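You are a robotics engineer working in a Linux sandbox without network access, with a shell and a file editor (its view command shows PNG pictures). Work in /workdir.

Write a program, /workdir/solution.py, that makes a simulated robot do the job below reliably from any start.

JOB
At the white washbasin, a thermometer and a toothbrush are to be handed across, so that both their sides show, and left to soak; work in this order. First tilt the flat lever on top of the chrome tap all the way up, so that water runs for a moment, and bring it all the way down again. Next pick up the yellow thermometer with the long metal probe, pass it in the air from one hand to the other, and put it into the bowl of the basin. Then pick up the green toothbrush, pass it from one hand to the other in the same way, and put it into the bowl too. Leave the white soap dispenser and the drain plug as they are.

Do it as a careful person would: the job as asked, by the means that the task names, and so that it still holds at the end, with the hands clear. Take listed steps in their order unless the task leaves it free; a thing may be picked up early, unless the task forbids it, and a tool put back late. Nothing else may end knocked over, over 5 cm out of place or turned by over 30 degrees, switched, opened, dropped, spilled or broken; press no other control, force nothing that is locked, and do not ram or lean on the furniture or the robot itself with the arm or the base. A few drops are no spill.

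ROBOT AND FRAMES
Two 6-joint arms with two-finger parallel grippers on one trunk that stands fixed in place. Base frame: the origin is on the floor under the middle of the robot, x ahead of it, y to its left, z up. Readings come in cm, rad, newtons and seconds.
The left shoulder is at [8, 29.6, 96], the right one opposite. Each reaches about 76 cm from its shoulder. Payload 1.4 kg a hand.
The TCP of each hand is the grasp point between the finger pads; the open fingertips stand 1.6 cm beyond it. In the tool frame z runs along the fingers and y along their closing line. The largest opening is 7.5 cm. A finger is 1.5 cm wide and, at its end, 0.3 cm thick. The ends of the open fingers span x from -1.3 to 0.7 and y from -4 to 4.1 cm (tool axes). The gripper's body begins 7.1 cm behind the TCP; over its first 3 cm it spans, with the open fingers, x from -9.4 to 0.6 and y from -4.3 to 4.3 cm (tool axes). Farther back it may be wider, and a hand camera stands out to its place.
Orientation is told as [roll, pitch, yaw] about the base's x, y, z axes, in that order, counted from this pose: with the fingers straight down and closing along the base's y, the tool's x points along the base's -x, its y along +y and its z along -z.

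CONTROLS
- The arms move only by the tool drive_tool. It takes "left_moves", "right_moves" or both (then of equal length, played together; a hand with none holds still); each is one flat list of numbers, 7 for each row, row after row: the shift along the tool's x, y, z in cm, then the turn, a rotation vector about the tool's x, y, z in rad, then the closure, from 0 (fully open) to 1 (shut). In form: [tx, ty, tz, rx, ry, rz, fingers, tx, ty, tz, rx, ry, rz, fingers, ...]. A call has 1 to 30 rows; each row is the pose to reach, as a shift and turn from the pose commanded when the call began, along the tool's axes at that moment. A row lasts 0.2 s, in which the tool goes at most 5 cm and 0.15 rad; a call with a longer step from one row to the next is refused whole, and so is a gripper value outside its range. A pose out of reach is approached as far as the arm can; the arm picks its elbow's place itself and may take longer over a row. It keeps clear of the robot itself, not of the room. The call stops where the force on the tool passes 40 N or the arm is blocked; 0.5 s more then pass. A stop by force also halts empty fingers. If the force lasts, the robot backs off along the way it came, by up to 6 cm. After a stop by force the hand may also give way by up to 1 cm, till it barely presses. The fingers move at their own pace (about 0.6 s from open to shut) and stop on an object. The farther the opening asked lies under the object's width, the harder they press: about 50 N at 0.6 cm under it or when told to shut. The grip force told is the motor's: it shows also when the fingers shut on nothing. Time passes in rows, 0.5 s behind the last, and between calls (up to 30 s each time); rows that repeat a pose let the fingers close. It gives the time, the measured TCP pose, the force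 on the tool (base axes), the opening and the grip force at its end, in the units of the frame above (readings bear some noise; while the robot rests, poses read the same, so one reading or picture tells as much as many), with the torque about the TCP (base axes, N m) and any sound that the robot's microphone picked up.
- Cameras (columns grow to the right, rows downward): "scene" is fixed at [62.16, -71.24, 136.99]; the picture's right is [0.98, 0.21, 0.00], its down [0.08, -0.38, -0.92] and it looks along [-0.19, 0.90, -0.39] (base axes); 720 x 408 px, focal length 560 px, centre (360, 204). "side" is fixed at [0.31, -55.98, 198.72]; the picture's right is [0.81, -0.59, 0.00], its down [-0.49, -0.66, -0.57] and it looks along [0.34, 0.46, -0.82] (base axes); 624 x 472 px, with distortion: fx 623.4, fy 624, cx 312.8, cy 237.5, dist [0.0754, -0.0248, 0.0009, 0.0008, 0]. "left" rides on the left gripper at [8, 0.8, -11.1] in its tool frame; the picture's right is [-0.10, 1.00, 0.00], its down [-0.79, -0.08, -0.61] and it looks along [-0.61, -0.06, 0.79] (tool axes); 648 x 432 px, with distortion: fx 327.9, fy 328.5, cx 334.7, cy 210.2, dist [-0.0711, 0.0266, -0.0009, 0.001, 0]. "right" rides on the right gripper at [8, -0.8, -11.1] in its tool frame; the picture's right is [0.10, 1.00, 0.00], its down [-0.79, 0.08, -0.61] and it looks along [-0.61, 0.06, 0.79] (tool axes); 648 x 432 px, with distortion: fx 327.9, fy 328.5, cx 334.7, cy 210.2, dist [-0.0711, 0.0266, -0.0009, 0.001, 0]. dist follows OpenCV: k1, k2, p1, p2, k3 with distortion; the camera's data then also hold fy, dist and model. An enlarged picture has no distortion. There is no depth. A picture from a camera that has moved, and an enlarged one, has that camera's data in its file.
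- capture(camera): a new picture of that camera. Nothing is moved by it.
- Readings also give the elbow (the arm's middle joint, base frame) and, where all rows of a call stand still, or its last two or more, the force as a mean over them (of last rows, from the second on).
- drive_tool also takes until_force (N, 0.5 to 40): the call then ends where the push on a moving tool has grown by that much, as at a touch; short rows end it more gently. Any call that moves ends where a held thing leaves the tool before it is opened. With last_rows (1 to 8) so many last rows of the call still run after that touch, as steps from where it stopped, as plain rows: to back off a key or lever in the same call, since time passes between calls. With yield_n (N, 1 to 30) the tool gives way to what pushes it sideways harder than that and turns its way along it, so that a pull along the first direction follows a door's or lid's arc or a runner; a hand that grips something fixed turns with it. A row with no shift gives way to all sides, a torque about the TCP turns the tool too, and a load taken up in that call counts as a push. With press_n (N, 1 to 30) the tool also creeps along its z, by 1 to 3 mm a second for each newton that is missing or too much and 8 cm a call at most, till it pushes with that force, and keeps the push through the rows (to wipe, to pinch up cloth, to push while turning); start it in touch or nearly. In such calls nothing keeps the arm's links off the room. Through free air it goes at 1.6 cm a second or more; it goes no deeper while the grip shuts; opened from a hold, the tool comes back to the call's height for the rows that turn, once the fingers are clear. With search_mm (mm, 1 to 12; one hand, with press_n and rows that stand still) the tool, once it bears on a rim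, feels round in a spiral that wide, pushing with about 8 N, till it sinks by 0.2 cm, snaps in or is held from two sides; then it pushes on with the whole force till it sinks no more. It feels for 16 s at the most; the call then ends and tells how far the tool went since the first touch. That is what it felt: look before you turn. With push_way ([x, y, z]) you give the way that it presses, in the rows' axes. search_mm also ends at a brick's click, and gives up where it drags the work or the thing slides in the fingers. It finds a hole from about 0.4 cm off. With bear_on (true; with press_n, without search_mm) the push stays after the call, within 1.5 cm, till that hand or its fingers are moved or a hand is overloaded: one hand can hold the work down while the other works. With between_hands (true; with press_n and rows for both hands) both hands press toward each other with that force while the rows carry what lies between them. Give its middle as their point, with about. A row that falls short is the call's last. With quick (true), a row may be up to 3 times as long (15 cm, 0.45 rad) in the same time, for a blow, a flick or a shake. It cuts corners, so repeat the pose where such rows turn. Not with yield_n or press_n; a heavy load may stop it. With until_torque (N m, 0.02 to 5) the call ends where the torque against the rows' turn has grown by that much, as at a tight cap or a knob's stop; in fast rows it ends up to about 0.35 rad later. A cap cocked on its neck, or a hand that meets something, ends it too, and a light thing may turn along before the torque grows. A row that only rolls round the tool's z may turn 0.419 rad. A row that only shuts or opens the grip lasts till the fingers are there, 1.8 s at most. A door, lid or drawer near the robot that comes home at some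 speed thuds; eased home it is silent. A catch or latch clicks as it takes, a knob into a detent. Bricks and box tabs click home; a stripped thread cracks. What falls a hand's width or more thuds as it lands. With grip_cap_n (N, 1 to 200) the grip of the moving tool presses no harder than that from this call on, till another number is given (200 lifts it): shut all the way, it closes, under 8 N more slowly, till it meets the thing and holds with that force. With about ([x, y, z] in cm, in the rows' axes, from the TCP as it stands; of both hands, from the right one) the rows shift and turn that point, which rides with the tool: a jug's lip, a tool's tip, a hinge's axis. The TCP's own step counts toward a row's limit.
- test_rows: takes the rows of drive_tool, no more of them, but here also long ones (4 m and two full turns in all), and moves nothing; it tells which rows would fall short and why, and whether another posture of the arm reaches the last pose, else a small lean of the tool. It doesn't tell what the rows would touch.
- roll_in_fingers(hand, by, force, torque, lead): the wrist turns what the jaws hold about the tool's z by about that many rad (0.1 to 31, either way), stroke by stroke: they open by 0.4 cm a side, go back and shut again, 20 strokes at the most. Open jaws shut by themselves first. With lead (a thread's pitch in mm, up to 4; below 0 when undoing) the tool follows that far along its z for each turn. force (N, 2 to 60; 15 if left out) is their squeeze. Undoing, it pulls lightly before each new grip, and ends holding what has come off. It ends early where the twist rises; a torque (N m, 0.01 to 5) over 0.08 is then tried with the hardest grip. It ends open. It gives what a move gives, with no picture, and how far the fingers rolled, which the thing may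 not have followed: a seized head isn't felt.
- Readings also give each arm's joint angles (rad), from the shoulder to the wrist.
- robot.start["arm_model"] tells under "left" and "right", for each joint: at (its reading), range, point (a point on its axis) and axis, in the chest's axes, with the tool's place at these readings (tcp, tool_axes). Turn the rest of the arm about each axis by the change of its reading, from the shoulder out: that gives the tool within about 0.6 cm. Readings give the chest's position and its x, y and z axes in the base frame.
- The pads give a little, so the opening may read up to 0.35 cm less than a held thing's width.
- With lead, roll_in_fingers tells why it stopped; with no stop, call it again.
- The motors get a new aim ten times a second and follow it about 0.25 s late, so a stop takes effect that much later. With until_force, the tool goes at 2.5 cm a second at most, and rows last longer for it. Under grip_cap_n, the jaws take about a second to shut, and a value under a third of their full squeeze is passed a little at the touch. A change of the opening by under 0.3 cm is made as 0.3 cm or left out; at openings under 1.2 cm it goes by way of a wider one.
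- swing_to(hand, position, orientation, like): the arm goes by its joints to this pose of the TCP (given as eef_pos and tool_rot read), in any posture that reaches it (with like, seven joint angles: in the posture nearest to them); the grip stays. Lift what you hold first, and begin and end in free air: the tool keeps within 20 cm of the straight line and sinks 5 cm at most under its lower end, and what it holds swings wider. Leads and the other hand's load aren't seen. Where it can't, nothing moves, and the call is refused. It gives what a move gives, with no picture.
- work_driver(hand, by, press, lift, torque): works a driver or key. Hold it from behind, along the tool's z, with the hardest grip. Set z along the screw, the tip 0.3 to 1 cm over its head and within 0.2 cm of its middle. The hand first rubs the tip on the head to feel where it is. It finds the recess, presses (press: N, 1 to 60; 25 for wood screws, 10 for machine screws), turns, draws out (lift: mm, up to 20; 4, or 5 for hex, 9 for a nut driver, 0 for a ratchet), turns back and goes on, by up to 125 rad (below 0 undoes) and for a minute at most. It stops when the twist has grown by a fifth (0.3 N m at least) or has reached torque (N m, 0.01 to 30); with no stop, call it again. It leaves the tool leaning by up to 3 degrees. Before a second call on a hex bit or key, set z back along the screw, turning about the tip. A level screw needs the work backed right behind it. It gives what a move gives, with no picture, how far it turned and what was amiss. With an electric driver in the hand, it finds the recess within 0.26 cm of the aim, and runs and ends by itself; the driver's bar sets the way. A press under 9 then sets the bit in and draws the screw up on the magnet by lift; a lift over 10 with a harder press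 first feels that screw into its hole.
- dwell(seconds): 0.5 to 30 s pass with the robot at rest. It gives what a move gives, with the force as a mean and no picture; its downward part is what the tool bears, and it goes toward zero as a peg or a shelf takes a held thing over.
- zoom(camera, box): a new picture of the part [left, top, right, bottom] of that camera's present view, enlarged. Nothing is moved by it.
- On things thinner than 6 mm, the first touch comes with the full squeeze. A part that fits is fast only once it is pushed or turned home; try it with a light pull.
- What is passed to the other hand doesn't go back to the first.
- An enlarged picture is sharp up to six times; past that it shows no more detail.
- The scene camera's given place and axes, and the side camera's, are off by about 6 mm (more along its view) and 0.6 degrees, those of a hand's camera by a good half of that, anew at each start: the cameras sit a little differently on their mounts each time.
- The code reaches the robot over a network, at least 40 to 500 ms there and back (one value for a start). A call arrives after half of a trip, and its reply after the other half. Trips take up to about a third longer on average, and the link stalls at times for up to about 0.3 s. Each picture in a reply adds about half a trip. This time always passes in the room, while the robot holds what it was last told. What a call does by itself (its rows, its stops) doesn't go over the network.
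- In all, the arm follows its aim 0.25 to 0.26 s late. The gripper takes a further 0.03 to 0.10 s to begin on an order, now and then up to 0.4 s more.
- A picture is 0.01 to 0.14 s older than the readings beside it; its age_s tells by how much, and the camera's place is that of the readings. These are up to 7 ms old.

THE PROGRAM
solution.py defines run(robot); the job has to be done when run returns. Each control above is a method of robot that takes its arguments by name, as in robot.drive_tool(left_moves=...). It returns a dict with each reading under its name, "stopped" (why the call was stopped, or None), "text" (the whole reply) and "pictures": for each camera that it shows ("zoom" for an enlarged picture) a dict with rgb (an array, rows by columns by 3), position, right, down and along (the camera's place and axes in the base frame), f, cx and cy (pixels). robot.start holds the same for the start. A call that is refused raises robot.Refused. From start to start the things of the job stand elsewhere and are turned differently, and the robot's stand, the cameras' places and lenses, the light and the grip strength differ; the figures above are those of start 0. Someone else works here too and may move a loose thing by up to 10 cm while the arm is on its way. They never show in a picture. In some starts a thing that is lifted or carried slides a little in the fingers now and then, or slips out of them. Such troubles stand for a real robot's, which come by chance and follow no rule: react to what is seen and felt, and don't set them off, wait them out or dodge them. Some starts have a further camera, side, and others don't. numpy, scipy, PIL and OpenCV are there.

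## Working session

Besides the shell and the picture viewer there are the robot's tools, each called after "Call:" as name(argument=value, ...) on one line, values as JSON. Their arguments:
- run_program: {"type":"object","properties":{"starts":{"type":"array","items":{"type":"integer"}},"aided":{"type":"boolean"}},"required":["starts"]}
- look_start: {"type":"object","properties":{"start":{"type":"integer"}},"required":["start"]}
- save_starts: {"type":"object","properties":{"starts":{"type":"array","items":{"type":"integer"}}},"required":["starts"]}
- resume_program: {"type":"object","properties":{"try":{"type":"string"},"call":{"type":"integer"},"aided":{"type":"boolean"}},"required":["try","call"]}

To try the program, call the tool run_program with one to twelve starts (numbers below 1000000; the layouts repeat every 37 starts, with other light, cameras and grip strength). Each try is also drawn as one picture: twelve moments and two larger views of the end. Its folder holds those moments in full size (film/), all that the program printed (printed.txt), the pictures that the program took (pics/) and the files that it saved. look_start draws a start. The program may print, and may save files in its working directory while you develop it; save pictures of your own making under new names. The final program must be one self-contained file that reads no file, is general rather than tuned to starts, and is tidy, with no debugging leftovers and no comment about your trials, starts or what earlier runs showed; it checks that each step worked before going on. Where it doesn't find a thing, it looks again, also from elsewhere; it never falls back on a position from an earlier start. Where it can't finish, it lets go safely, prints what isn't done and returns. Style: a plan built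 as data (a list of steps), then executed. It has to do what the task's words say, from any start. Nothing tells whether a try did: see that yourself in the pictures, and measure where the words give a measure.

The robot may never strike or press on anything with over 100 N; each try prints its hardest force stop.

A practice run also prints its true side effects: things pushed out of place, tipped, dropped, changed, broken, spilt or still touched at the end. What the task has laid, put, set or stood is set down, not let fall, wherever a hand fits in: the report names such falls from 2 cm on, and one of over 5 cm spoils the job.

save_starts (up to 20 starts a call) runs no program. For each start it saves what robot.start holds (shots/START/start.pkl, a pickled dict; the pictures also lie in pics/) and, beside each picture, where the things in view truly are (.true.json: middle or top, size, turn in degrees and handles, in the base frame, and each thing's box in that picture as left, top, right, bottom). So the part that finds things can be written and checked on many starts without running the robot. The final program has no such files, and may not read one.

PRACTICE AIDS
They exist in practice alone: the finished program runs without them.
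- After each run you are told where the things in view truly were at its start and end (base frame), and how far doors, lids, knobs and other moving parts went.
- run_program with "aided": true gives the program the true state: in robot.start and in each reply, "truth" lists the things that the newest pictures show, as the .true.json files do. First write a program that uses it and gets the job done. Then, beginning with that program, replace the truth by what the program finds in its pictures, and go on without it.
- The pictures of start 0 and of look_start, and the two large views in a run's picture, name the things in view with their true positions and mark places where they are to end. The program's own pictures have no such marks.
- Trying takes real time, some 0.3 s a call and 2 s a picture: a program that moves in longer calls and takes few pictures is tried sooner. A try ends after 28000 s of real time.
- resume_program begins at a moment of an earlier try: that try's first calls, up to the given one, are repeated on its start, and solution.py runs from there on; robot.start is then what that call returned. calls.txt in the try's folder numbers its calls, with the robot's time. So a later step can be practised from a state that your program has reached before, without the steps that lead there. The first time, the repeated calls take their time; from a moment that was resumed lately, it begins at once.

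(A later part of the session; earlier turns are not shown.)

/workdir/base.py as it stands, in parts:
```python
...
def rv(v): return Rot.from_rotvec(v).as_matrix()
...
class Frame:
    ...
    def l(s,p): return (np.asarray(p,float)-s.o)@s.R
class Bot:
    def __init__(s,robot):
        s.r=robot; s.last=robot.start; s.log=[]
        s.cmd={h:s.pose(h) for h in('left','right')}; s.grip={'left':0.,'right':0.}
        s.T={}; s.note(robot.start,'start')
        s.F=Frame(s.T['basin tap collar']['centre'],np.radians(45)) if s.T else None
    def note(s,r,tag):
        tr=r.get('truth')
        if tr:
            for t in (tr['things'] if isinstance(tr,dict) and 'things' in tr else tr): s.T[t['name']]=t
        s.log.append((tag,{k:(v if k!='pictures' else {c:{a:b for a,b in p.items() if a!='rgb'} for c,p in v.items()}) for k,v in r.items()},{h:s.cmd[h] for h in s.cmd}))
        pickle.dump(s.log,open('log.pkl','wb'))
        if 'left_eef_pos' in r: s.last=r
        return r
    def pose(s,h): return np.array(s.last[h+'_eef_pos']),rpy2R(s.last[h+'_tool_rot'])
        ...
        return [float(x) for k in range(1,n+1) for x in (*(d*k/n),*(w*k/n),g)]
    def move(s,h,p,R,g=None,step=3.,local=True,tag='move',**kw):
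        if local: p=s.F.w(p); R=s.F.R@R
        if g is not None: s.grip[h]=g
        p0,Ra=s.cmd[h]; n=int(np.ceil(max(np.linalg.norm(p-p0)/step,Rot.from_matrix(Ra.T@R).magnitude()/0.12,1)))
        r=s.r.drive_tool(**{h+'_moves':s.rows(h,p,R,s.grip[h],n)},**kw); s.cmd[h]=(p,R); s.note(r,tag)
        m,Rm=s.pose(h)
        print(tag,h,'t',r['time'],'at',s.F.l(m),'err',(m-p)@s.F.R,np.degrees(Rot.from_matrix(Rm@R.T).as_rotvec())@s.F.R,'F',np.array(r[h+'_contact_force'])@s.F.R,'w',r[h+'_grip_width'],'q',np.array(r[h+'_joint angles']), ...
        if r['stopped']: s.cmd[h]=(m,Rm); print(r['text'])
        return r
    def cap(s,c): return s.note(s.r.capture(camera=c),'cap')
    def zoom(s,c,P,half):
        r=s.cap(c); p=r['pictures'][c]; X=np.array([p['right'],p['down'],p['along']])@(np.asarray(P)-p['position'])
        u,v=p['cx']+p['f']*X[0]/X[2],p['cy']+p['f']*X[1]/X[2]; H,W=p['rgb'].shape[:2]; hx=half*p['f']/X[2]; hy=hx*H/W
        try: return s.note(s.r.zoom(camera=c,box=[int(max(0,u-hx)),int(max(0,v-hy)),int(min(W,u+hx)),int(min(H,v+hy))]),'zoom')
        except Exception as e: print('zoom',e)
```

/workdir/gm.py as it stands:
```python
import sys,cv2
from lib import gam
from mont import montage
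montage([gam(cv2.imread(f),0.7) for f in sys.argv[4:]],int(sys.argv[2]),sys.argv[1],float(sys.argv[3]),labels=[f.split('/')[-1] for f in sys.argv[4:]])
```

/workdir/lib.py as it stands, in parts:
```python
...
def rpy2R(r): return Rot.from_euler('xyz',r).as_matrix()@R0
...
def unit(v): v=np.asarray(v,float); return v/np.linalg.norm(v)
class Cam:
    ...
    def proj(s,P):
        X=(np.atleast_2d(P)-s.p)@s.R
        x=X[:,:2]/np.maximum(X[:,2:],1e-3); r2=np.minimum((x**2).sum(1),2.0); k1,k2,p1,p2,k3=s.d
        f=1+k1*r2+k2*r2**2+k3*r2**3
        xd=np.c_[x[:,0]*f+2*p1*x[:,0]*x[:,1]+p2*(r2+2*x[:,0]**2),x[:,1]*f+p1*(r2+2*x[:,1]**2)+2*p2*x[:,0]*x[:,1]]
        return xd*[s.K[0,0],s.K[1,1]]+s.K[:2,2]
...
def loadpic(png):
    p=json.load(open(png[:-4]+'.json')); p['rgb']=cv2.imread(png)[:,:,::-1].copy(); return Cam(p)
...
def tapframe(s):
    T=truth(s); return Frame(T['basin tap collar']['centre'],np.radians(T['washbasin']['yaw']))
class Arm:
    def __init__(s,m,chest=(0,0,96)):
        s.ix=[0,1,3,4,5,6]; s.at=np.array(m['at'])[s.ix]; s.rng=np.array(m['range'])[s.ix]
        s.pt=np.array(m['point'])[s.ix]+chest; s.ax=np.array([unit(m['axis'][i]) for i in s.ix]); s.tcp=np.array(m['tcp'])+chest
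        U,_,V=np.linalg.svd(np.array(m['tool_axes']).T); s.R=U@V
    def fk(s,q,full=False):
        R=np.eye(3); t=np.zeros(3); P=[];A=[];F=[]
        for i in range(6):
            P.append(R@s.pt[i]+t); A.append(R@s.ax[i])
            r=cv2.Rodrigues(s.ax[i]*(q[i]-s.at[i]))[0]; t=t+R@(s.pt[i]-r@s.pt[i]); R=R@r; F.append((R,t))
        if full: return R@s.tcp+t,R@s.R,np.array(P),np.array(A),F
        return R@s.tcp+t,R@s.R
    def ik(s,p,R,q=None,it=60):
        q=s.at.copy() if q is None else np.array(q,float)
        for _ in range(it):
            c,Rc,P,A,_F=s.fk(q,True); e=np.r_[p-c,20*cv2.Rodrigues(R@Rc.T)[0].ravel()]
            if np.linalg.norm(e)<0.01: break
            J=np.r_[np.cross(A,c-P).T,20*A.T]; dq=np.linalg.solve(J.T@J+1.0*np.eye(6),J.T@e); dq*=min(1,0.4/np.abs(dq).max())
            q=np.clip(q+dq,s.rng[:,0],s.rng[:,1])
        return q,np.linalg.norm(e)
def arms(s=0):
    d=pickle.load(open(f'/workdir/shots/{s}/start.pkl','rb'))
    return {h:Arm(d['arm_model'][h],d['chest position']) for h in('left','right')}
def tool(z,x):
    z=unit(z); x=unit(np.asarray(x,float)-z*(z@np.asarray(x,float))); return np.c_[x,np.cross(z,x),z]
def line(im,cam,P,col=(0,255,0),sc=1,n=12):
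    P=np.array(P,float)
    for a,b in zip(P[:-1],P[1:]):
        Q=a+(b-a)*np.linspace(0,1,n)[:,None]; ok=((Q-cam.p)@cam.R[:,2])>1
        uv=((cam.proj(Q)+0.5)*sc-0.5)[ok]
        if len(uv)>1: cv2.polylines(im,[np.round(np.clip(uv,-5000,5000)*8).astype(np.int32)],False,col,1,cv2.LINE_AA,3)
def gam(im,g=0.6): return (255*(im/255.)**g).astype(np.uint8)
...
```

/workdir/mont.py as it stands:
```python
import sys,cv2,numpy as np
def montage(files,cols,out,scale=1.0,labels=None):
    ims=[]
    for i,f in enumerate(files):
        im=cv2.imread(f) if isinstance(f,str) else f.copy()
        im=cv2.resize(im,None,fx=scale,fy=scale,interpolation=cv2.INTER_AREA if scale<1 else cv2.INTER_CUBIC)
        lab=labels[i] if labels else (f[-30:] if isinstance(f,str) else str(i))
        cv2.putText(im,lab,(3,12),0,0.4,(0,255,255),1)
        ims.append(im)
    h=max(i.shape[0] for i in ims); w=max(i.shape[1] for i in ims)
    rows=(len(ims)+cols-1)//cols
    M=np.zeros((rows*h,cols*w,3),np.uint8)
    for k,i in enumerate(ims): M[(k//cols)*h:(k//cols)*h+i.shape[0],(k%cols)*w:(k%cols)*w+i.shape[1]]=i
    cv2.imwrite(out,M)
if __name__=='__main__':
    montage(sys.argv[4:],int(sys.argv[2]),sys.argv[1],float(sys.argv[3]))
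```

View /workdir/v/a.png

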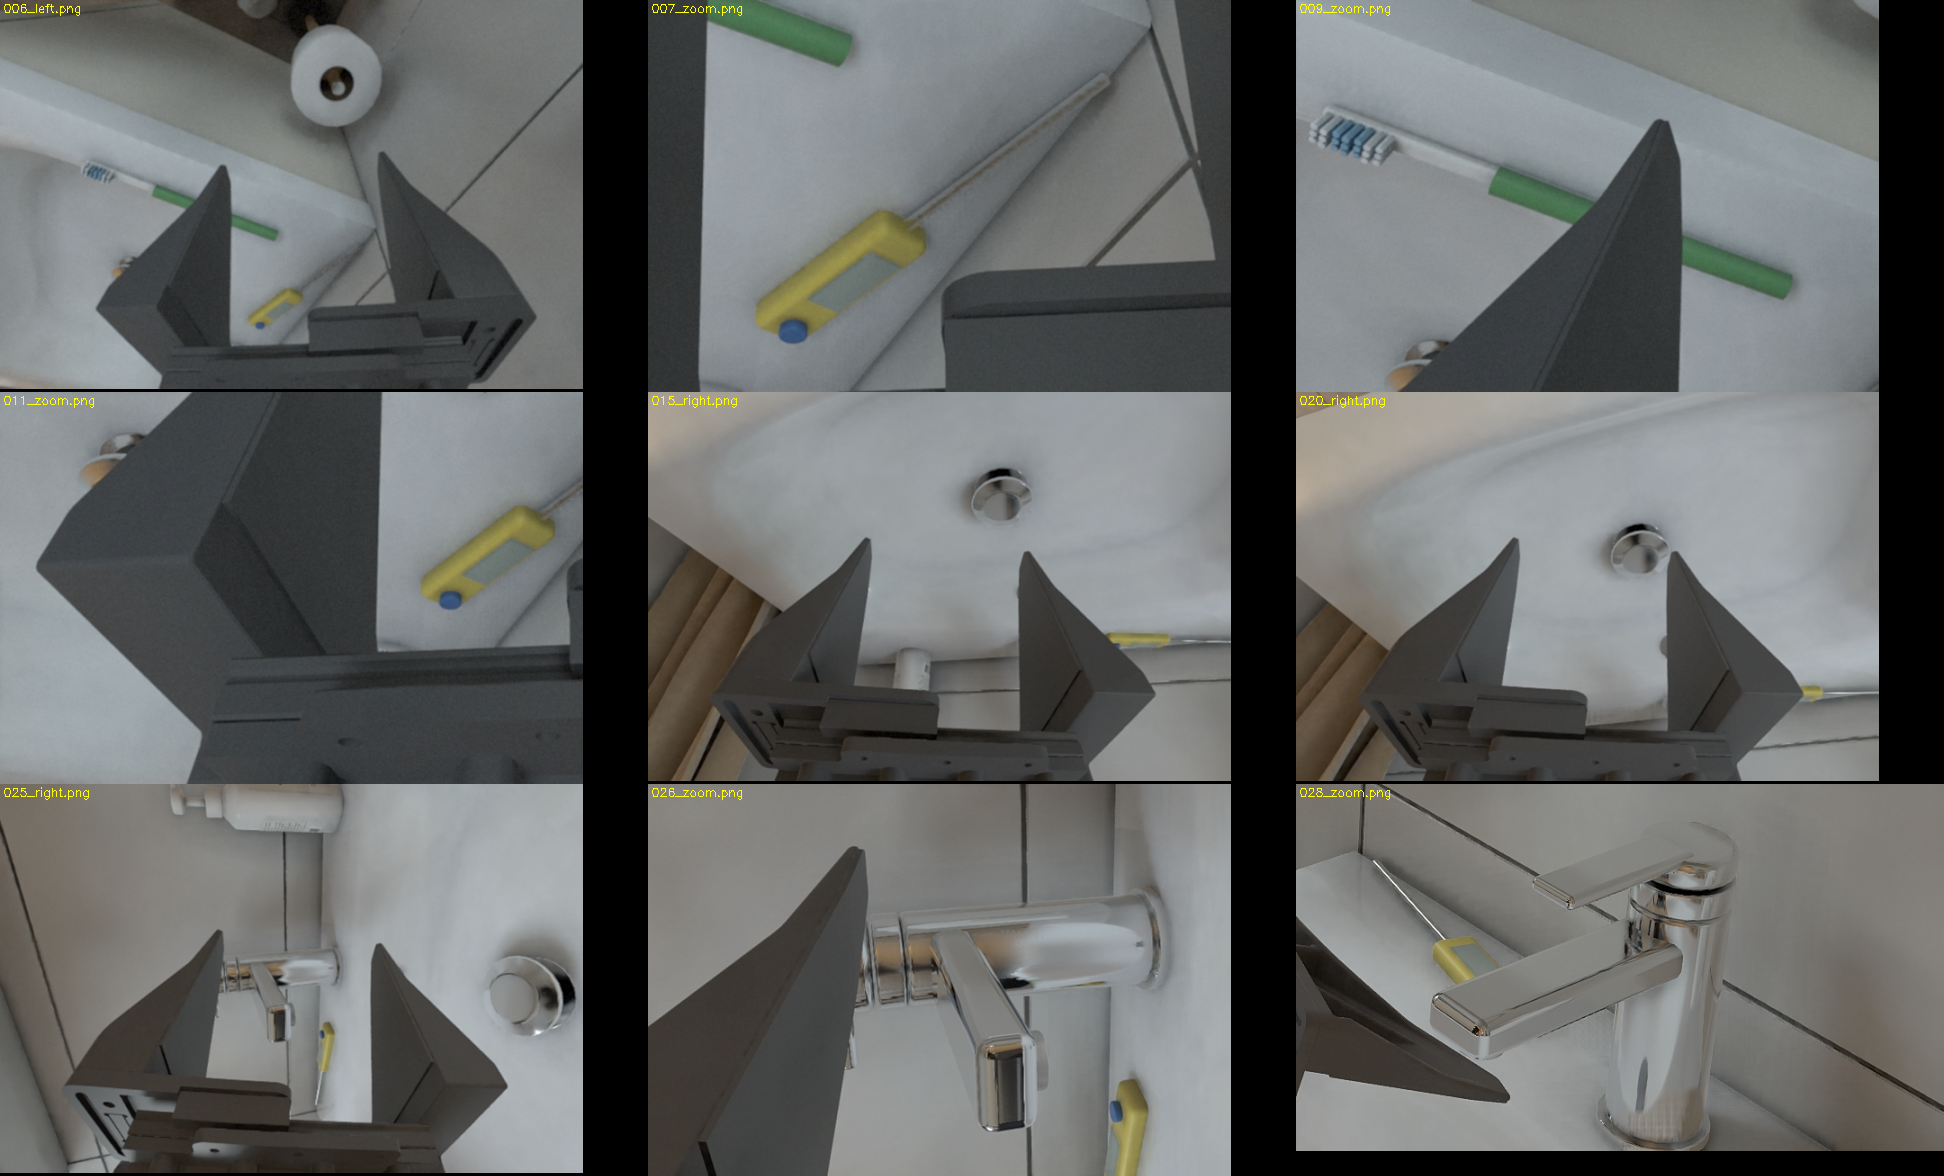

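```bash
cd /workdir; cat > t3.py <<'E'
from lib import *
np.set_printoptions(precision=2,suppress=True,linewidth=200)
L=pickle.load(open('runs/003_start0/log.pkl','rb')); A=arms()
for tag,r,c in L:
    if tag=='move':
        o=[]
        for h in A:
            q=np.array(r[h+'_joint angles'])[A[h].ix]; p,R=A[h].fk(q); o+=[p-r[h+'_eef_pos'],np.degrees(Rot.from_matrix(R@rpy2R(r[h+'_tool_rot']).T).as_rotvec())]
        print(*o)
a=A['right']; P=np.array([50,-16,106.]); d=unit(P-[62.16,-71.24,136.99]); z=unit(np.cross(d,[0,0,1]))
for nm,R in [('side',tool(z,np.cross(d,z))),('side2',tool(z,-np.cross(d,z))),('front',tool(z,d)),('back',tool(z,-d))]:
    print(nm,R[:,0],R[:,2],a.ik(P,R))
E
python3 t3.py; grep -n "" runs/003_start0/printed.txt | sed -n 2,24p | cut -c1-200
```

```text
[-0.    0.05 -0.  ] [0.06 0.04 0.  ] [ 0.02 -0.06 -0.04] [-0.05  0.06 -0.  ]
[-0.    0.05 -0.  ] [0.06 0.04 0.  ] [0.02 0.04 0.  ] [0.03 0.04 0.06]
[-0.02  0.06 -0.05] [0.1  0.12 0.06] [ 0.01 -0.01 -0.01] [ 0.08  0.05 -0.06]
[-0.01  0.02  0.03] [-0.05  0.04  0.  ] [ 0.01  0.01 -0.01] [ 0.08  0.05 -0.06]
[0.03 0.02 0.  ] [ 0.07 -0.08 -0.04] [0.02 0.01 0.  ] [ 0.08  0.05 -0.06]
[-0.  0.  0.] [-0.01  0.07  0.08] [ 0.04 -0.02 -0.02] [-0.05 -0.   -0.06]
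[-0.    0.01 -0.01] [-0.01  0.07  0.08] [-0.   -0.    0.02] [0.04 0.01 0.04]
[-0.02 -0.01 -0.02] [-0.01  0.07  0.02] [-0.02 -0.01 -0.02] [-0.03  0.08  0.1 ]
[-0.02 -0.01 -0.02] [-0.01  0.07  0.02] [-0.02 -0.04 -0.02] [ 0.03 -0.03 -0.  ]
[-0.03 -0.01  0.04] [-0.02  0.01  0.02] [0.03 0.03 0.01] [0.03 0.05 0.01]
[-0.03 -0.    0.04] [-0.02  0.01  0.02] [0.03 0.06 0.01] [ 0.02 -0.07 -0.01]
[-0.04 -0.    0.03] [-0.02  0.01  0.02] [ 0.03 -0.01 -0.01] [-0.05 -0.08 -0.01]
[-0.01  0.03 -0.08] [ 0.03  0.06 -0.03] [ 0.02 -0.01 -0.04] [-0.02  0.04 -0.06]
[ 0.01 -0.05  0.01] [ 0.03 -0.08 -0.12] [ 0.02 -0.02 -0.04] [-0.02  0.04 -0.17]
side [ 0.1  -0.47 -0.88] [ 0.98  0.21 -0.  ] (array([ 0.43, -0.05,  2.38, -0.76,  1.78, -0.5 ]), np.float64(0.0023719762105212797))
side2 [-0.1   0.47  0.88] [ 0.98  0.21 -0.  ] (array([ 0.27,  0.19,  2.55, -1.17,  1.62,  2.06]), np.float64(11.895826312591575))
front [-0.19  0.86 -0.48] [ 0.98  0.21 -0.  ] (array([ 0.23, -0.03,  2.44, -0.84,  1.58,  1.07]), np.float64(7.635722151248204e-05))
back [ 0.19 -0.86  0.48] [ 0.98  0.21 -0.  ] (array([ 0.49,  0.14,  2.48, -1.05,  1.84, -2.06]), np.float64(0.2558167547694693))
2:move right t 1.5 at [-42.19   0.02 100.09] err [-0.19  0.02  0.09] [-0.21 -0.02 -0.56] F [-6.01  4.88 -4.1 ] w 7.5 q [ 0.02  0.45  0.    1.18  1.5   1.57 -0.29] stop None []
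3:time: 1.5
4:left_eef_pos: [38.87, 22.21, 88.57]
5:left_tool_rot: [-0.009, -0.005, 0.002]
6:left_contact_force: [-1.1, 0.5, -0.4]
7:left_ft_torque: [-0.02, -0.01, 0.0]
8:left_grip_width: 7.5
9:left_grip_force: 0.1
10:left_joint angles: [0.202, 0.459, 0.0, 1.635, 1.042, 1.564, 0.204]
11:left_elbow: [19.38, 27.21, 119.69]
12:right_eef_pos: [40.25, -30.42, 100.09]
13:right_tool_rot: [-0.003, -0.002, 0.312]
14:right_contact_force: [-7.7, -0.8, -4.1]
15:right_ft_torque: [-0.08, -0.01, -0.08]
16:right_grip_width: 7.5
17:right_grip_force: 0.0
18:right_joint angles: [0.024, 0.454, 0.0, 1.183, 1.503, 1.574, -0.288]
19:right_elbow: [19.61, -29.7, 119.69]
20:right joints allow a turn about the tool's z of: [2.443, -1.745]
21:chest position: [0.01, 0.01, 95.99]
22:chest axes: [[1.0, 0.0, 0.0], [0.0, 1.0, 0.0], [0.0, 0.0, 1.0]]
23:['stopped', 'text', 'time', 'left_eef_pos', 'left_tool_rot', 'left_contact_force', 'left_ft_torque', 'left_grip_width', 'left_grip_force', 'left_joint angles', 'left_elbow', 'right_eef_pos', 'right
24:move right t 2.6 at [-40.41  -0.01 102.03] err [-4.41 -0.01 -5.97] [  1.99  10.57 -19.42] F [-2.33  2.47 -3.  ] w 7.5 q [ 0.06  0.46  0.    1.09  1.53  1.54 -0.39] stop None []
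```

```bash
cd /workdir; python3 - <<'E'
lib=open('lib.py').read(); arm=lib[lib.index('class Arm:'):lib.index('def arms(')]
b=open('base.py').read()
b=b.replace('class Bot:',arm+'class Bot:')
b=b.replace("s.T={}; s.note","s.A={h:Arm(robot.start['arm_model'][h],robot.start['chest position']) for h in s.cmd}; s.T={}; s.note")
i=b.index('    def move('); j=b.index('    def cap(')
b=b[:i]+'''    def q(s,h): return np.array(s.last[h+'_joint angles'])[s.A[h].ix]
    def move(s,h,p,R,g=None,step=3.,local=True,tag='move',joint=False,hold=0,**kw):
        p=np.array(p,float)
        if local: p=s.F.w(p); R=s.F.R@R
        if g is not None: s.grip[h]=g
        a=s.A[h]; p0,Ra=s.cmd[h]; q0,_=a.ik(p0,Ra,s.q(h)); q1,e=a.ik(p,R,q0,150)
        if e>0.1: print('UNREACHABLE',tag,s.F.l(p),e,q1); p,R=a.fk(np.clip(q1,a.rng[:,0]+.03,a.rng[:,1]-.03)); q1,e=a.ik(p,R,q1); joint=True
        n=int(np.ceil(max(np.linalg.norm(p-p0)/step,Rot.from_matrix(Ra.T@R).magnitude()/0.12,1)))
        if joint:
            while True:
                W=[a.fk(q0+(q1-q0)*k/n) for k in range(n+1)]
                if all(np.linalg.norm(u[0]-v[0])<step*1.2 and Rot.from_matrix(u[1].T@v[1]).magnitude()<.14 for u,v in zip(W,W[1:])): break
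                n+=1
            W=W[1:]
        else:
            w=Rot.from_matrix(Ra.T@R).as_rotvec(); W=[(p0+(p-p0)*k/n,Ra@rv(w*k/n)) for k in range(1,n+1)]
        W+=[W[-1]]*hold
        while W:
            part,W=W[:20+hold],W[20+hold:]; p0,Ra=s.cmd[h]
            rows=[float(x) for pp,RR in part for x in (*(Ra.T@(pp-p0)),*Rot.from_matrix(Ra.T@RR).as_rotvec(),s.grip[h])]
            r=s.r.drive_tool(**{h+'_moves':rows},**kw); s.cmd[h]=part[-1]; s.note(r,tag)
            bad=r['stopped'] or 'out of reach' in r['text']
            if bad: break
        m,Rm=s.pose(h)
        print(tag,h,'t',r['time'],'at',s.F.l(m),'err',(m-p)@s.F.R,np.degrees(Rot.from_matrix(Rm@R.T).as_rotvec())@s.F.R,'F',np.array(r[h+'_contact_force'])@s.F.R,'w',r[h+'_grip_width'],'q',s.q(h))
        extra=[l for l in r['text'].split('\\n') if not l.startswith(('left_','right_','chest','time:','truth')) and 'joints allow' not in l]
        if extra: print('    ',[e[:200] for e in extra])
        if bad: s.cmd[h]=(m,Rm)
        return r
'''+b[j:]
open('base.py','w').write(b)
E
cat > e2.py <<'E'
def run(robot):
    b=Bot(robot); F=b.F
    sn=lambda a:np.sin(np.radians(a)); cs=lambda a:np.cos(np.radians(a))
    P=np.array([50,-16,106.]); d=unit(P-[62.16,-71.24,136.99]); z=unit(np.cross(d,[0,0,1]))
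    b.move('right',[38,-30,99],tool([0,0,-1],[-1,0,0]),local=False)
    for R in (tool(z,np.cross(d,z)),tool(z,d)):
        for g in (0,0.5,1):
            b.move('right',P,R,local=False,joint=True,g=g,hold=3); b.zoom('scene',P-z*6,14)
        b.move('right',P,R,local=False,g=0,hold=3)
        b.zoom('scene',P-z*14,25)
    b.move('right',P,tool(z,-d+.3*np.cross(d,z)),local=False,joint=True); b.zoom('scene',P-z*14,25)
    b.move('right',[-18,-6,104],tool([sn(70),0,-cs(70)],[0,-1,0]),joint=True)
    b.move('right',[-14,0,102],tool([sn(70),0,-cs(70)],[0,-1,0]))
    b.zoom('right',F.w([-4,0,98]),12)
    b.move('right',[-14,0,102],tool([sn(70),0,-cs(70)],[0,1,0]),joint=True)
    b.zoom('right',F.w([-4,0,98]),12)
    b.move('right',[-28,0,108],tool([sn(35),0,-cs(35)],[-1,0,0]),joint=True); b.cap('right')
    b.move('right',[-30,0,101],tool([sn(5),0,-cs(5)],[-1,0,0]),joint=True); b.cap('right')
    b.move('right',[-38,0,100],tool([0,0,-1],[-1,0,0]),joint=True); b.cap('right')
    b.move('left',[-14,36,96],tool([0,0,-1],[-.3,1,0]),joint=True); b.cap('left')
    b.move('left',[-8,22,96],tool([sn(15),-.1,-cs(15)],[0,1,0]),joint=True); b.cap('left')
    b.zoom('left',b.T['bath thermometer']['centre'],11)
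    b.zoom('left',b.T['toothbrush']['centre'],11)
    b.zoom('left',F.w([-4,0,95]),14)
E
cat base.py e2.py > solution.py
```

```text
(no output)
```

Call:
run_program(starts=[0], aided=true)

```text
start 0: the program ran to its end; ended at 56 s after 52 calls; force stops 0; side effects: none; picture: runs/004_start0/film.png
truly, at the start (base frame, cm): basin tap lever middle [68.9, -1.8, 100.6], turned to -0.0 degrees (shut 0.0, open 28.0); bath thermometer middle [59.5, 14.1, 86.3], turned 120.0 degrees; washbasin middle [58.8, -12.4, 79.8], turned 45.0 degrees; toothbrush middle [43.9, 8.5, 86.6], turned -138.0 degrees; toilet roll middle [42.4, 24.7, 67.7], turned 45.0 degrees; flush plate small button middle [35.3, 40.1, 103.8], slid to -0.0 (shut 0.0, open 0.3); washstand upper drawer middle [50.3, -20.8, 67.9], slid to 0.0 (shut 0.0, open 26.0); pop-up plug middle [59.0, -14.5, 77.7], slid to 0.0 (shut 0.0, open 1.4); bath thermometer button middle [63.4, 7.1, 87.3], slid to -0.0 (shut 0.0, open 0.3); flush plate large button middle [28.5, 47.0, 103.8], slid to -0.0 (shut 0.0, open 0.3); basin tap collar middle [70.1, -0.6, 98.9], turned to -0.0 degrees (shut -45.0, open 45.0)
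truly, at the end (base frame, cm): basin tap lever middle [68.9, -1.8, 100.6], turned to -0.0 degrees (shut 0.0, open 28.0); bath thermometer middle [59.5, 14.1, 86.3], turned 120.0 degrees; washbasin middle [58.8, -12.4, 79.8], turned 45.0 degrees; toothbrush middle [43.9, 8.5, 86.6], turned -138.0 degrees; bath thermometer button middle [63.4, 7.1, 87.3], slid to -0.0 (shut 0.0, open 0.3); basin tap collar middle [70.1, -0.6, 98.9], turned to -0.0 degrees (shut -45.0, open 45.0); pop-up plug middle [59.0, -14.5, 77.7], slid to 0.0 (shut 0.0, open 1.4); washstand upper drawer middle [50.3, -20.8, 67.9], slid to 0.0 (shut 0.0, open 26.0); toilet roll middle [42.4, 24.7, 67.7], turned 45.0 degrees; flush plate small button middle [35.3, 40.1, 103.8], slid to -0.0 (shut 0.0, open 0.3); hand soap dispenser middle [84.5, -12.1, 92.9], turned 45.0 degrees; white hand soap dispenser pump middle [85.3, -12.5, 102.7], slid to -0.0 (shut 0.0, open 1.4)
truly, parts that move: basin tap lever turns from 0 (shut) to 28 (open) degrees: -0 at the start, -0 to -0 on the way, -0 at the end; flush plate small button slides from 0 (shut) to 3 (open) mm: -0 at the start, -0 to -0 on the way, -0 at the end; washstand upper drawer slides from 0 (shut) to 260 (open) mm: 0 at the start, 0 to 0 on the way, 0 at the end; pop-up plug slides from 0 (shut) to 14 (open) mm: 0 at the start, 0 to 0 on the way, 0 at the end; bath thermometer button slides from 0 (shut) to 3 (open) mm: -0 at the start, -0 to -0 on the way, -0 at the end; flush plate large button slides from 0 (shut) to 3 (open) mm: -0 at the start, -0 to -0 on the way, -0 at the end; basin tap collar turns from -45 (shut) to 45 (open) degrees: -0 at the start, -0 to -0 on the way, -0 at the end; white hand soap dispenser pump slides from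 0 (shut) to 14 (open) mm: -0 at the start, -0 to -0 on the way, -0 at the end
t [-25.01   3.22 105.68] err [ 0.09 -0.11 -0.32] [0.39 0.56 0.13] F [ 2.33 -1.2   0.  ] w 7.5 q [ 0.43 -0.04  2.37 -0.75  1.78 -0.5 ]
move right t 18.1 at [-25.05   3.22 106.45] err [ 0.06 -0.1   0.45] [-0.28 -0.13  0.04] F [1.7  0.28 1.8 ] w 7.5 q [ 0.23 -0.04  2.43 -0.83  1.58  1.07]
move right t 20.6 at [-25.05   3.27 106.4 ] err [ 0.06 -0.06  0.4 ] [-0.22 -0.05 -0.02] F [ 0.99 -0.28  1.9 ] w 3.81 q [ 0.23 -0.04  2.44 -0.83  1.58  1.07]
move right t 23.0 at [-25.02   3.33 106.37] err [0.08 0.01 0.37] [-0.22 -0.05 -0.02] F [-0.35  0.21  1.3 ] w 0.0 q [ 0.23 -0.04  2.44 -0.83  1.58  1.07]
move right t 25.8 at [-25.03   3.31 106.34] err [ 0.07 -0.01  0.34] [-0.36 -0.26  0.  ] F [0.92 0.21 1.5 ] w 7.5 q [ 0.23 -0.04  2.44 -0.84  1.58  1.07]
move right t 33.0 at [-25.09   3.24 106.39] err [ 0.01 -0.08  0.39] [ 0.33 -0.42  0.24] F [ 0.78 -0.35  1.9 ] w 7.5 q [ 0.5   0.09  2.45 -0.98  1.85 -1.77]
move right t 35.6 at [-18.18  -5.98 104.14] err [-0.18  0.02  0.14] [-0.23 -0.07 -0.3 ] F [-5.09  6.22 -1.2 ] w 7.5 q [ 0.11  0.34  1.79 -0.13  0.95 -1.84]
move right t 36.9 at [-14.02  -0.04 102.58] err [-0.02 -0.04  0.58] [-0.51 -0.3   0.33] F [-0.99 -0.85  2.4 ] w 7.5 q [ 0.28  0.37  1.84 -0.25  1.09 -1.77]
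UNREACHABLE move [-14.  -0. 102.] 59.338967896077875 [ 0.15  0.6   2.1  -0.71  0.98 -2.06]
move right t 39.4 at [-18.14  -3.16  90.54] err [ 0.07 -0.06  0.29] [ 0.12  0.07 -0.58] F [ 1.98 -0.85  1.2 ] w 7.5 q [ 0.15  0.6   2.1  -0.7   0.99 -2.02]
move right t 44.0 at [-27.73   0.04 107.51] err [ 0.27  0.04 -0.49] [0.33 0.28 0.72] F [ 2.55 -0.   -0.3 ] w 7.5 q [ 0.14  0.5   0.86  1.28  1.21 -0.56]
UNREACHABLE move [-30.   0. 101.] 6.776286106042468 [ 0.22  1.05  0.06  1.54  1.53 -0.56]
move right t 46.1 at [-22.22  -4.94 101.86] err [-0.17  0.06 -0.77] [0.97 1.22 0.04] F [ 1.56 -1.98 -0.5 ] w 7.5 q [ 0.22  0.9   0.39  1.36  1.52 -0.56]
UNREACHABLE move [-38.   0. 100.] 0.7932378205749746 [ 0.14  0.57  1.01  1.54  1.57 -0.65]
move right t 48.4 at [-36.68  -0.71  99.53] err [ 0.25  0.09 -0.32] [ 0.59 -0.05 -0.15] F [ 8.63 -6.08  3.8 ] w 7.5 q [ 0.14  0.58  1.01  1.5   1.56 -0.64]
move left t 50.6 at [-13.99  36.13  95.38] err [ 0.01  0.13 -0.62] [0.59 0.42 0.51] F [-0.92  2.76 -3.4 ] w 7.5 q [ 0.48  0.38  1.48  1.3   1.57 -0.01]
UNREACHABLE move [-8. 22. 96.] 1.8287369280821917 [ 0.55  1.04  0.34  1.54  1.8  -0.26]
move left t 53.1 at [-7.24 19.12 96.66] err [ 0.28 -0.85  0.57] [-2.96 -0.17  0.51] F [-1.34  7.14 -1.5 ] w 7.5 q [ 0.55  1.03  0.35  1.46  1.79 -0.26]
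```

```bash
cd /workdir; ls runs/004_start0/pics/*.png | xargs -n1 basename | tr '\n' ' '; cat >> lib.py <<'E'
import glob,os
def runpics(run):
    """[(png, camera name, Cam, last readings, truth)] in order"""
    L=pickle.load(open(run+'/log.pkl','rb')); fs=sorted(f for f in glob.glob(run+'/pics/*.png') if not os.path.basename(f).startswith('000')); out=[]; last=None; k=0
    for e in L:
        r=e[1]
        if 'left_eef_pos' in r: last=r
        if e[0]!='start' and r.get('pictures'):
            out.append((fs[k],list(r['pictures'])[0],loadpic(fs[k]),last,r.get('truth'))); k+=1
    return out
E
cat > t4.py <<'E'
from lib import *
from mont import montage
P=[p for p in runpics('runs/004_start0') if p[1]=='zoom']
ims=[]
for k,ax in [(0,0),(3,0),(4,1),(5,1),(6,1),(7,1)]:
    f,_,cam,r,_=P[k]; p=np.array(r['right_eef_pos']); R=rpy2R(r['right_tool_rot'])
    im=gam(cam.rgb[:,:,::-1].copy(),0.45); sc=1.35; im=cv2.resize(im,None,fx=sc,fy=sc,interpolation=cv2.INTER_CUBIC); ov=im.copy()
    st=2 if k not in(3,7) else 4
    for a in range(-16,13,st):
        e=np.zeros(3); e[ax]=a; line(ov,cam,[p+R@(e+[0,0,-32]),p+R@(e+[0,0,2])],(0,0,255) if a==0 else (0,255,0),sc)
    for z in range(-32,3,st):
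        e=np.zeros(3); e[ax]=1; line(ov,cam,[p+R@(e*-16+[0,0,z]),p+R@(e*12+[0,0,z])],(0,0,255) if z==0 else (0,255,0),sc)
    ims.append(cv2.addWeighted(im,.7,ov,.3,0))
montage(ims,2,'v/a.png',1)
E
python3 t4.py
```

```text
000_left.png 000_right.png 000_scene.png 000_side.png 004_scene.png 005_zoom.png 007_scene.png 008_zoom.png 010_scene.png 011_zoom.png 013_scene.png 014_zoom.png 016_scene.png 017_zoom.png 019_scene.png 020_zoom.png 022_scene.png 023_zoom.png 025_scene.png 026_zoom.png 030_scene.png 031_zoom.png 034_right.png 035_zoom.png 038_right.png 039_zoom.png 041_right.png 044_right.png 046_right.png 048_left.png 051_left.png 052_left.png 053_zoom.png 054_left.png 055_zoom.png 056_left.png 057_zoom.png 
```

View /workdir/v/a.png

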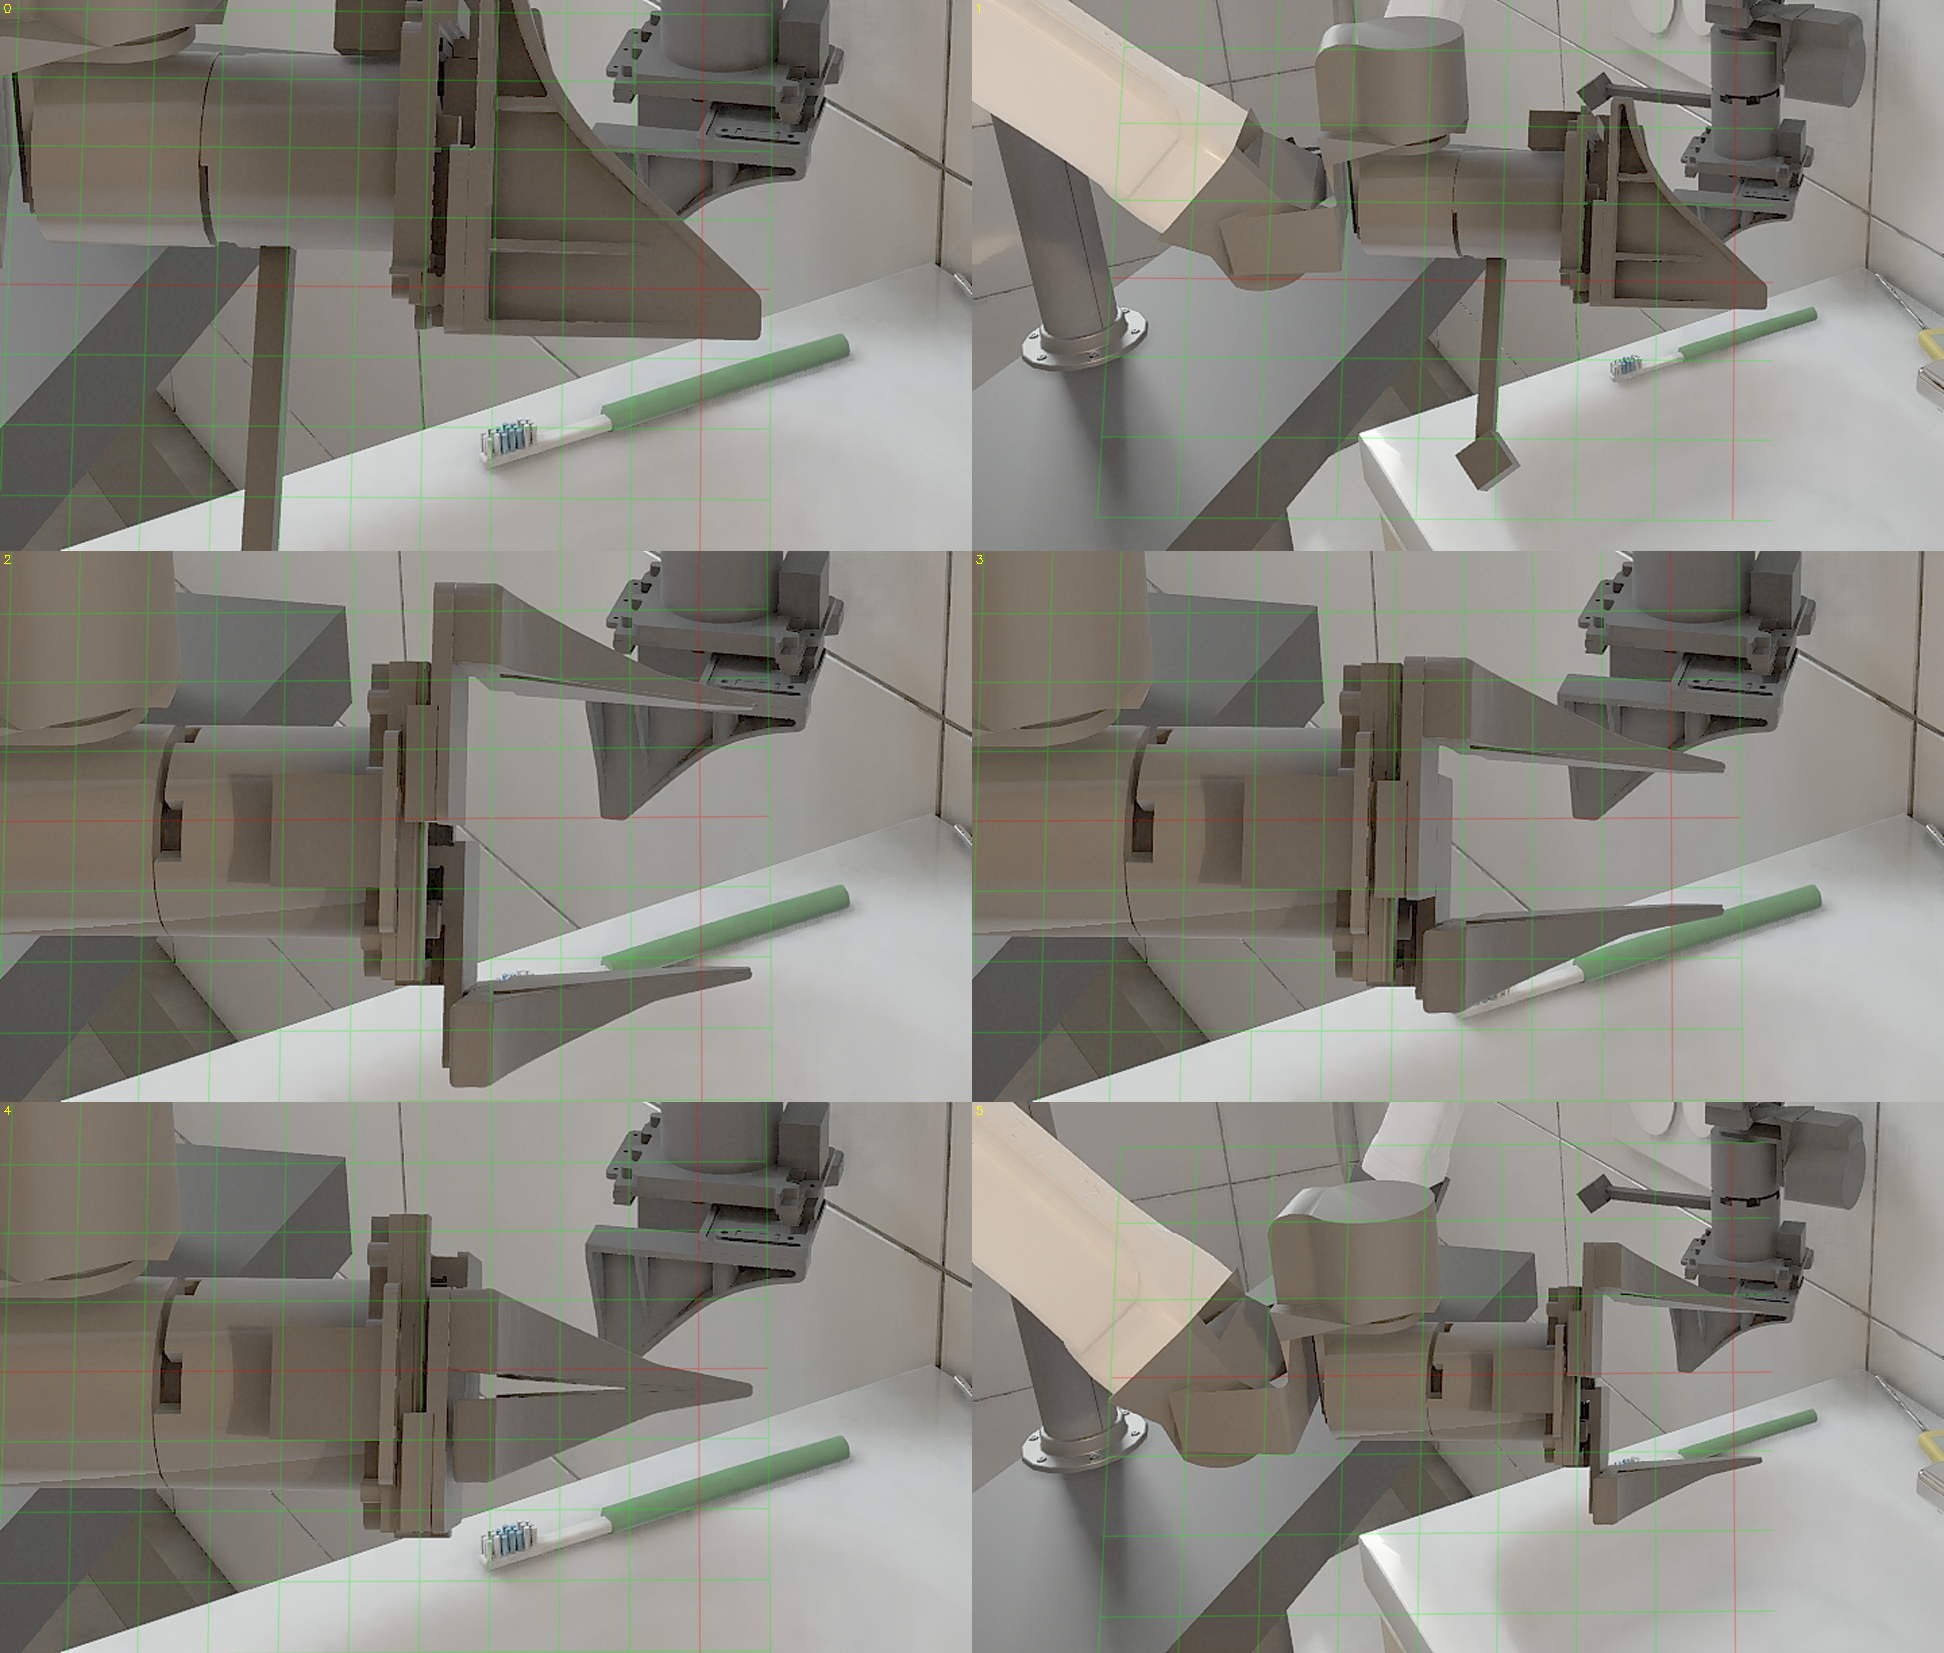

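```bash
cd /workdir; P=runs/004_start0/pics; python3 gm.py v/a.png 3 0.85 $P/034_right.png $P/035_zoom.png $P/041_right.png $P/044_right.png $P/046_right.png $P/048_left.png $P/051_left.png $P/053_zoom.png $P/057_zoom.png; grep -c . runs/004_start0/printed.txt; grep '^  ' runs/004_start0/printed.txt
```

```text
22
```

View /workdir/v/a.png

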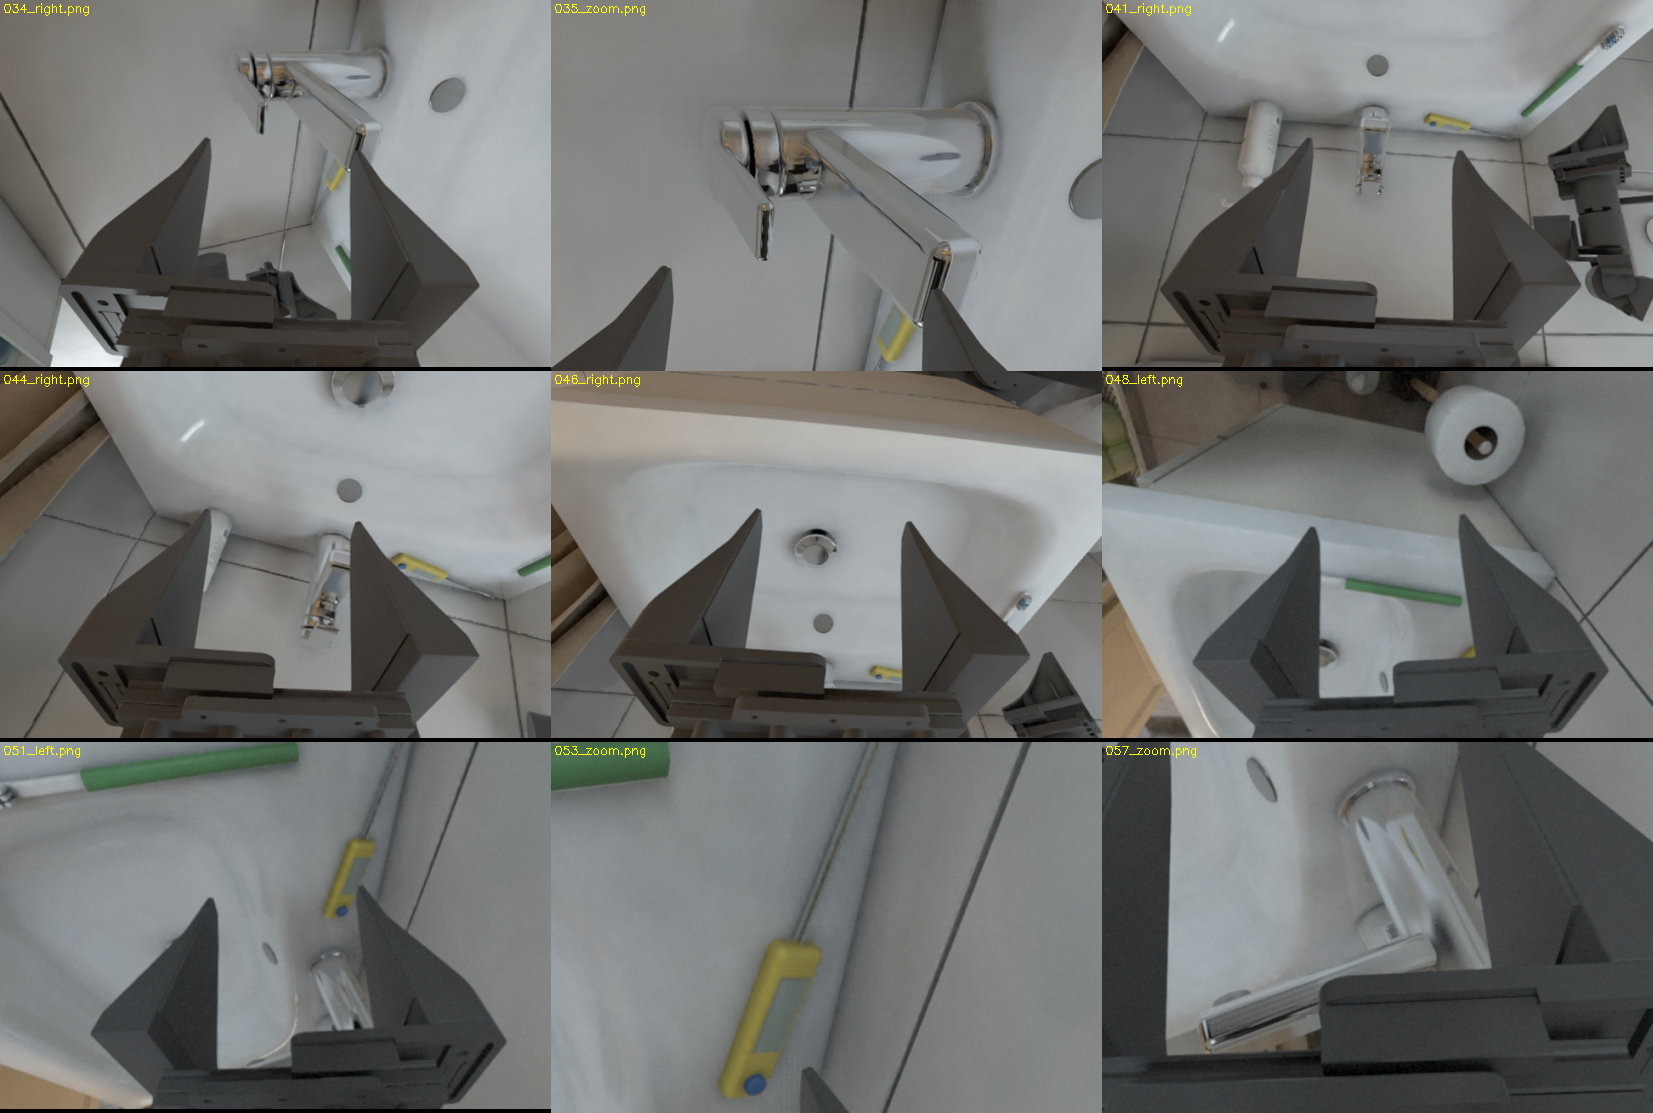

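```bash
cd /workdir; cat > t5.py <<'E'
from lib import *
from mont import montage
def rect(cam,F,P):
    uv=cam.proj(F.w(P.reshape(-1,3))).reshape(*P.shape[:2],2).astype(np.float32)
    im=cv2.remap(cam.rgb.astype(np.float32),uv[...,0],uv[...,1],cv2.INTER_LINEAR,borderValue=(np.nan,)*3)
    return im/np.nanmedian(im)
s=8
v=np.arange(50,-45,-1/s); z=np.arange(130,70,-1/s); u=np.arange(12,-48,-1/s)
W=np.stack(np.broadcast_arrays(5.8,v[None],z[:,None]),-1); D=np.stack(np.broadcast_arrays(u[:,None],v[None],85.8),-1)
A=[];B=[]
for k in range(37):
    for c in('side',):
        cam=loadpic(f'shots/{k}/pics/000_{c}.png'); F=tapframe(k); A.append(rect(cam,F,W)[...,1]); B.append(rect(cam,F,D)[...,1])
out=[]
for X,ax in((A,z),(B,u)):
    m=np.nanmedian(X,0); im=cv2.cvtColor(np.clip(np.nan_to_num(m)*130,0,255).astype(np.uint8),cv2.COLOR_GRAY2BGR)
    for t in range(-40,51,10): x=int((50-t)*s); cv2.line(im,(x,0),(x,12),(0,0,255)); cv2.putText(im,str(t),(x+2,24),0,.4,(0,255,255))
    for t in range(-40,131,10):
        y=int((ax[0]-t)*s); cv2.line(im,(0,y),(12,y),(0,0,255)); cv2.putText(im,str(t),(14,y+4),0,.4,(0,255,255))
    out.append(im)
montage(out,2,'v/a.png',1)
E
python3 t5.py 2>/dev/null
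```

```text
(no output)
```

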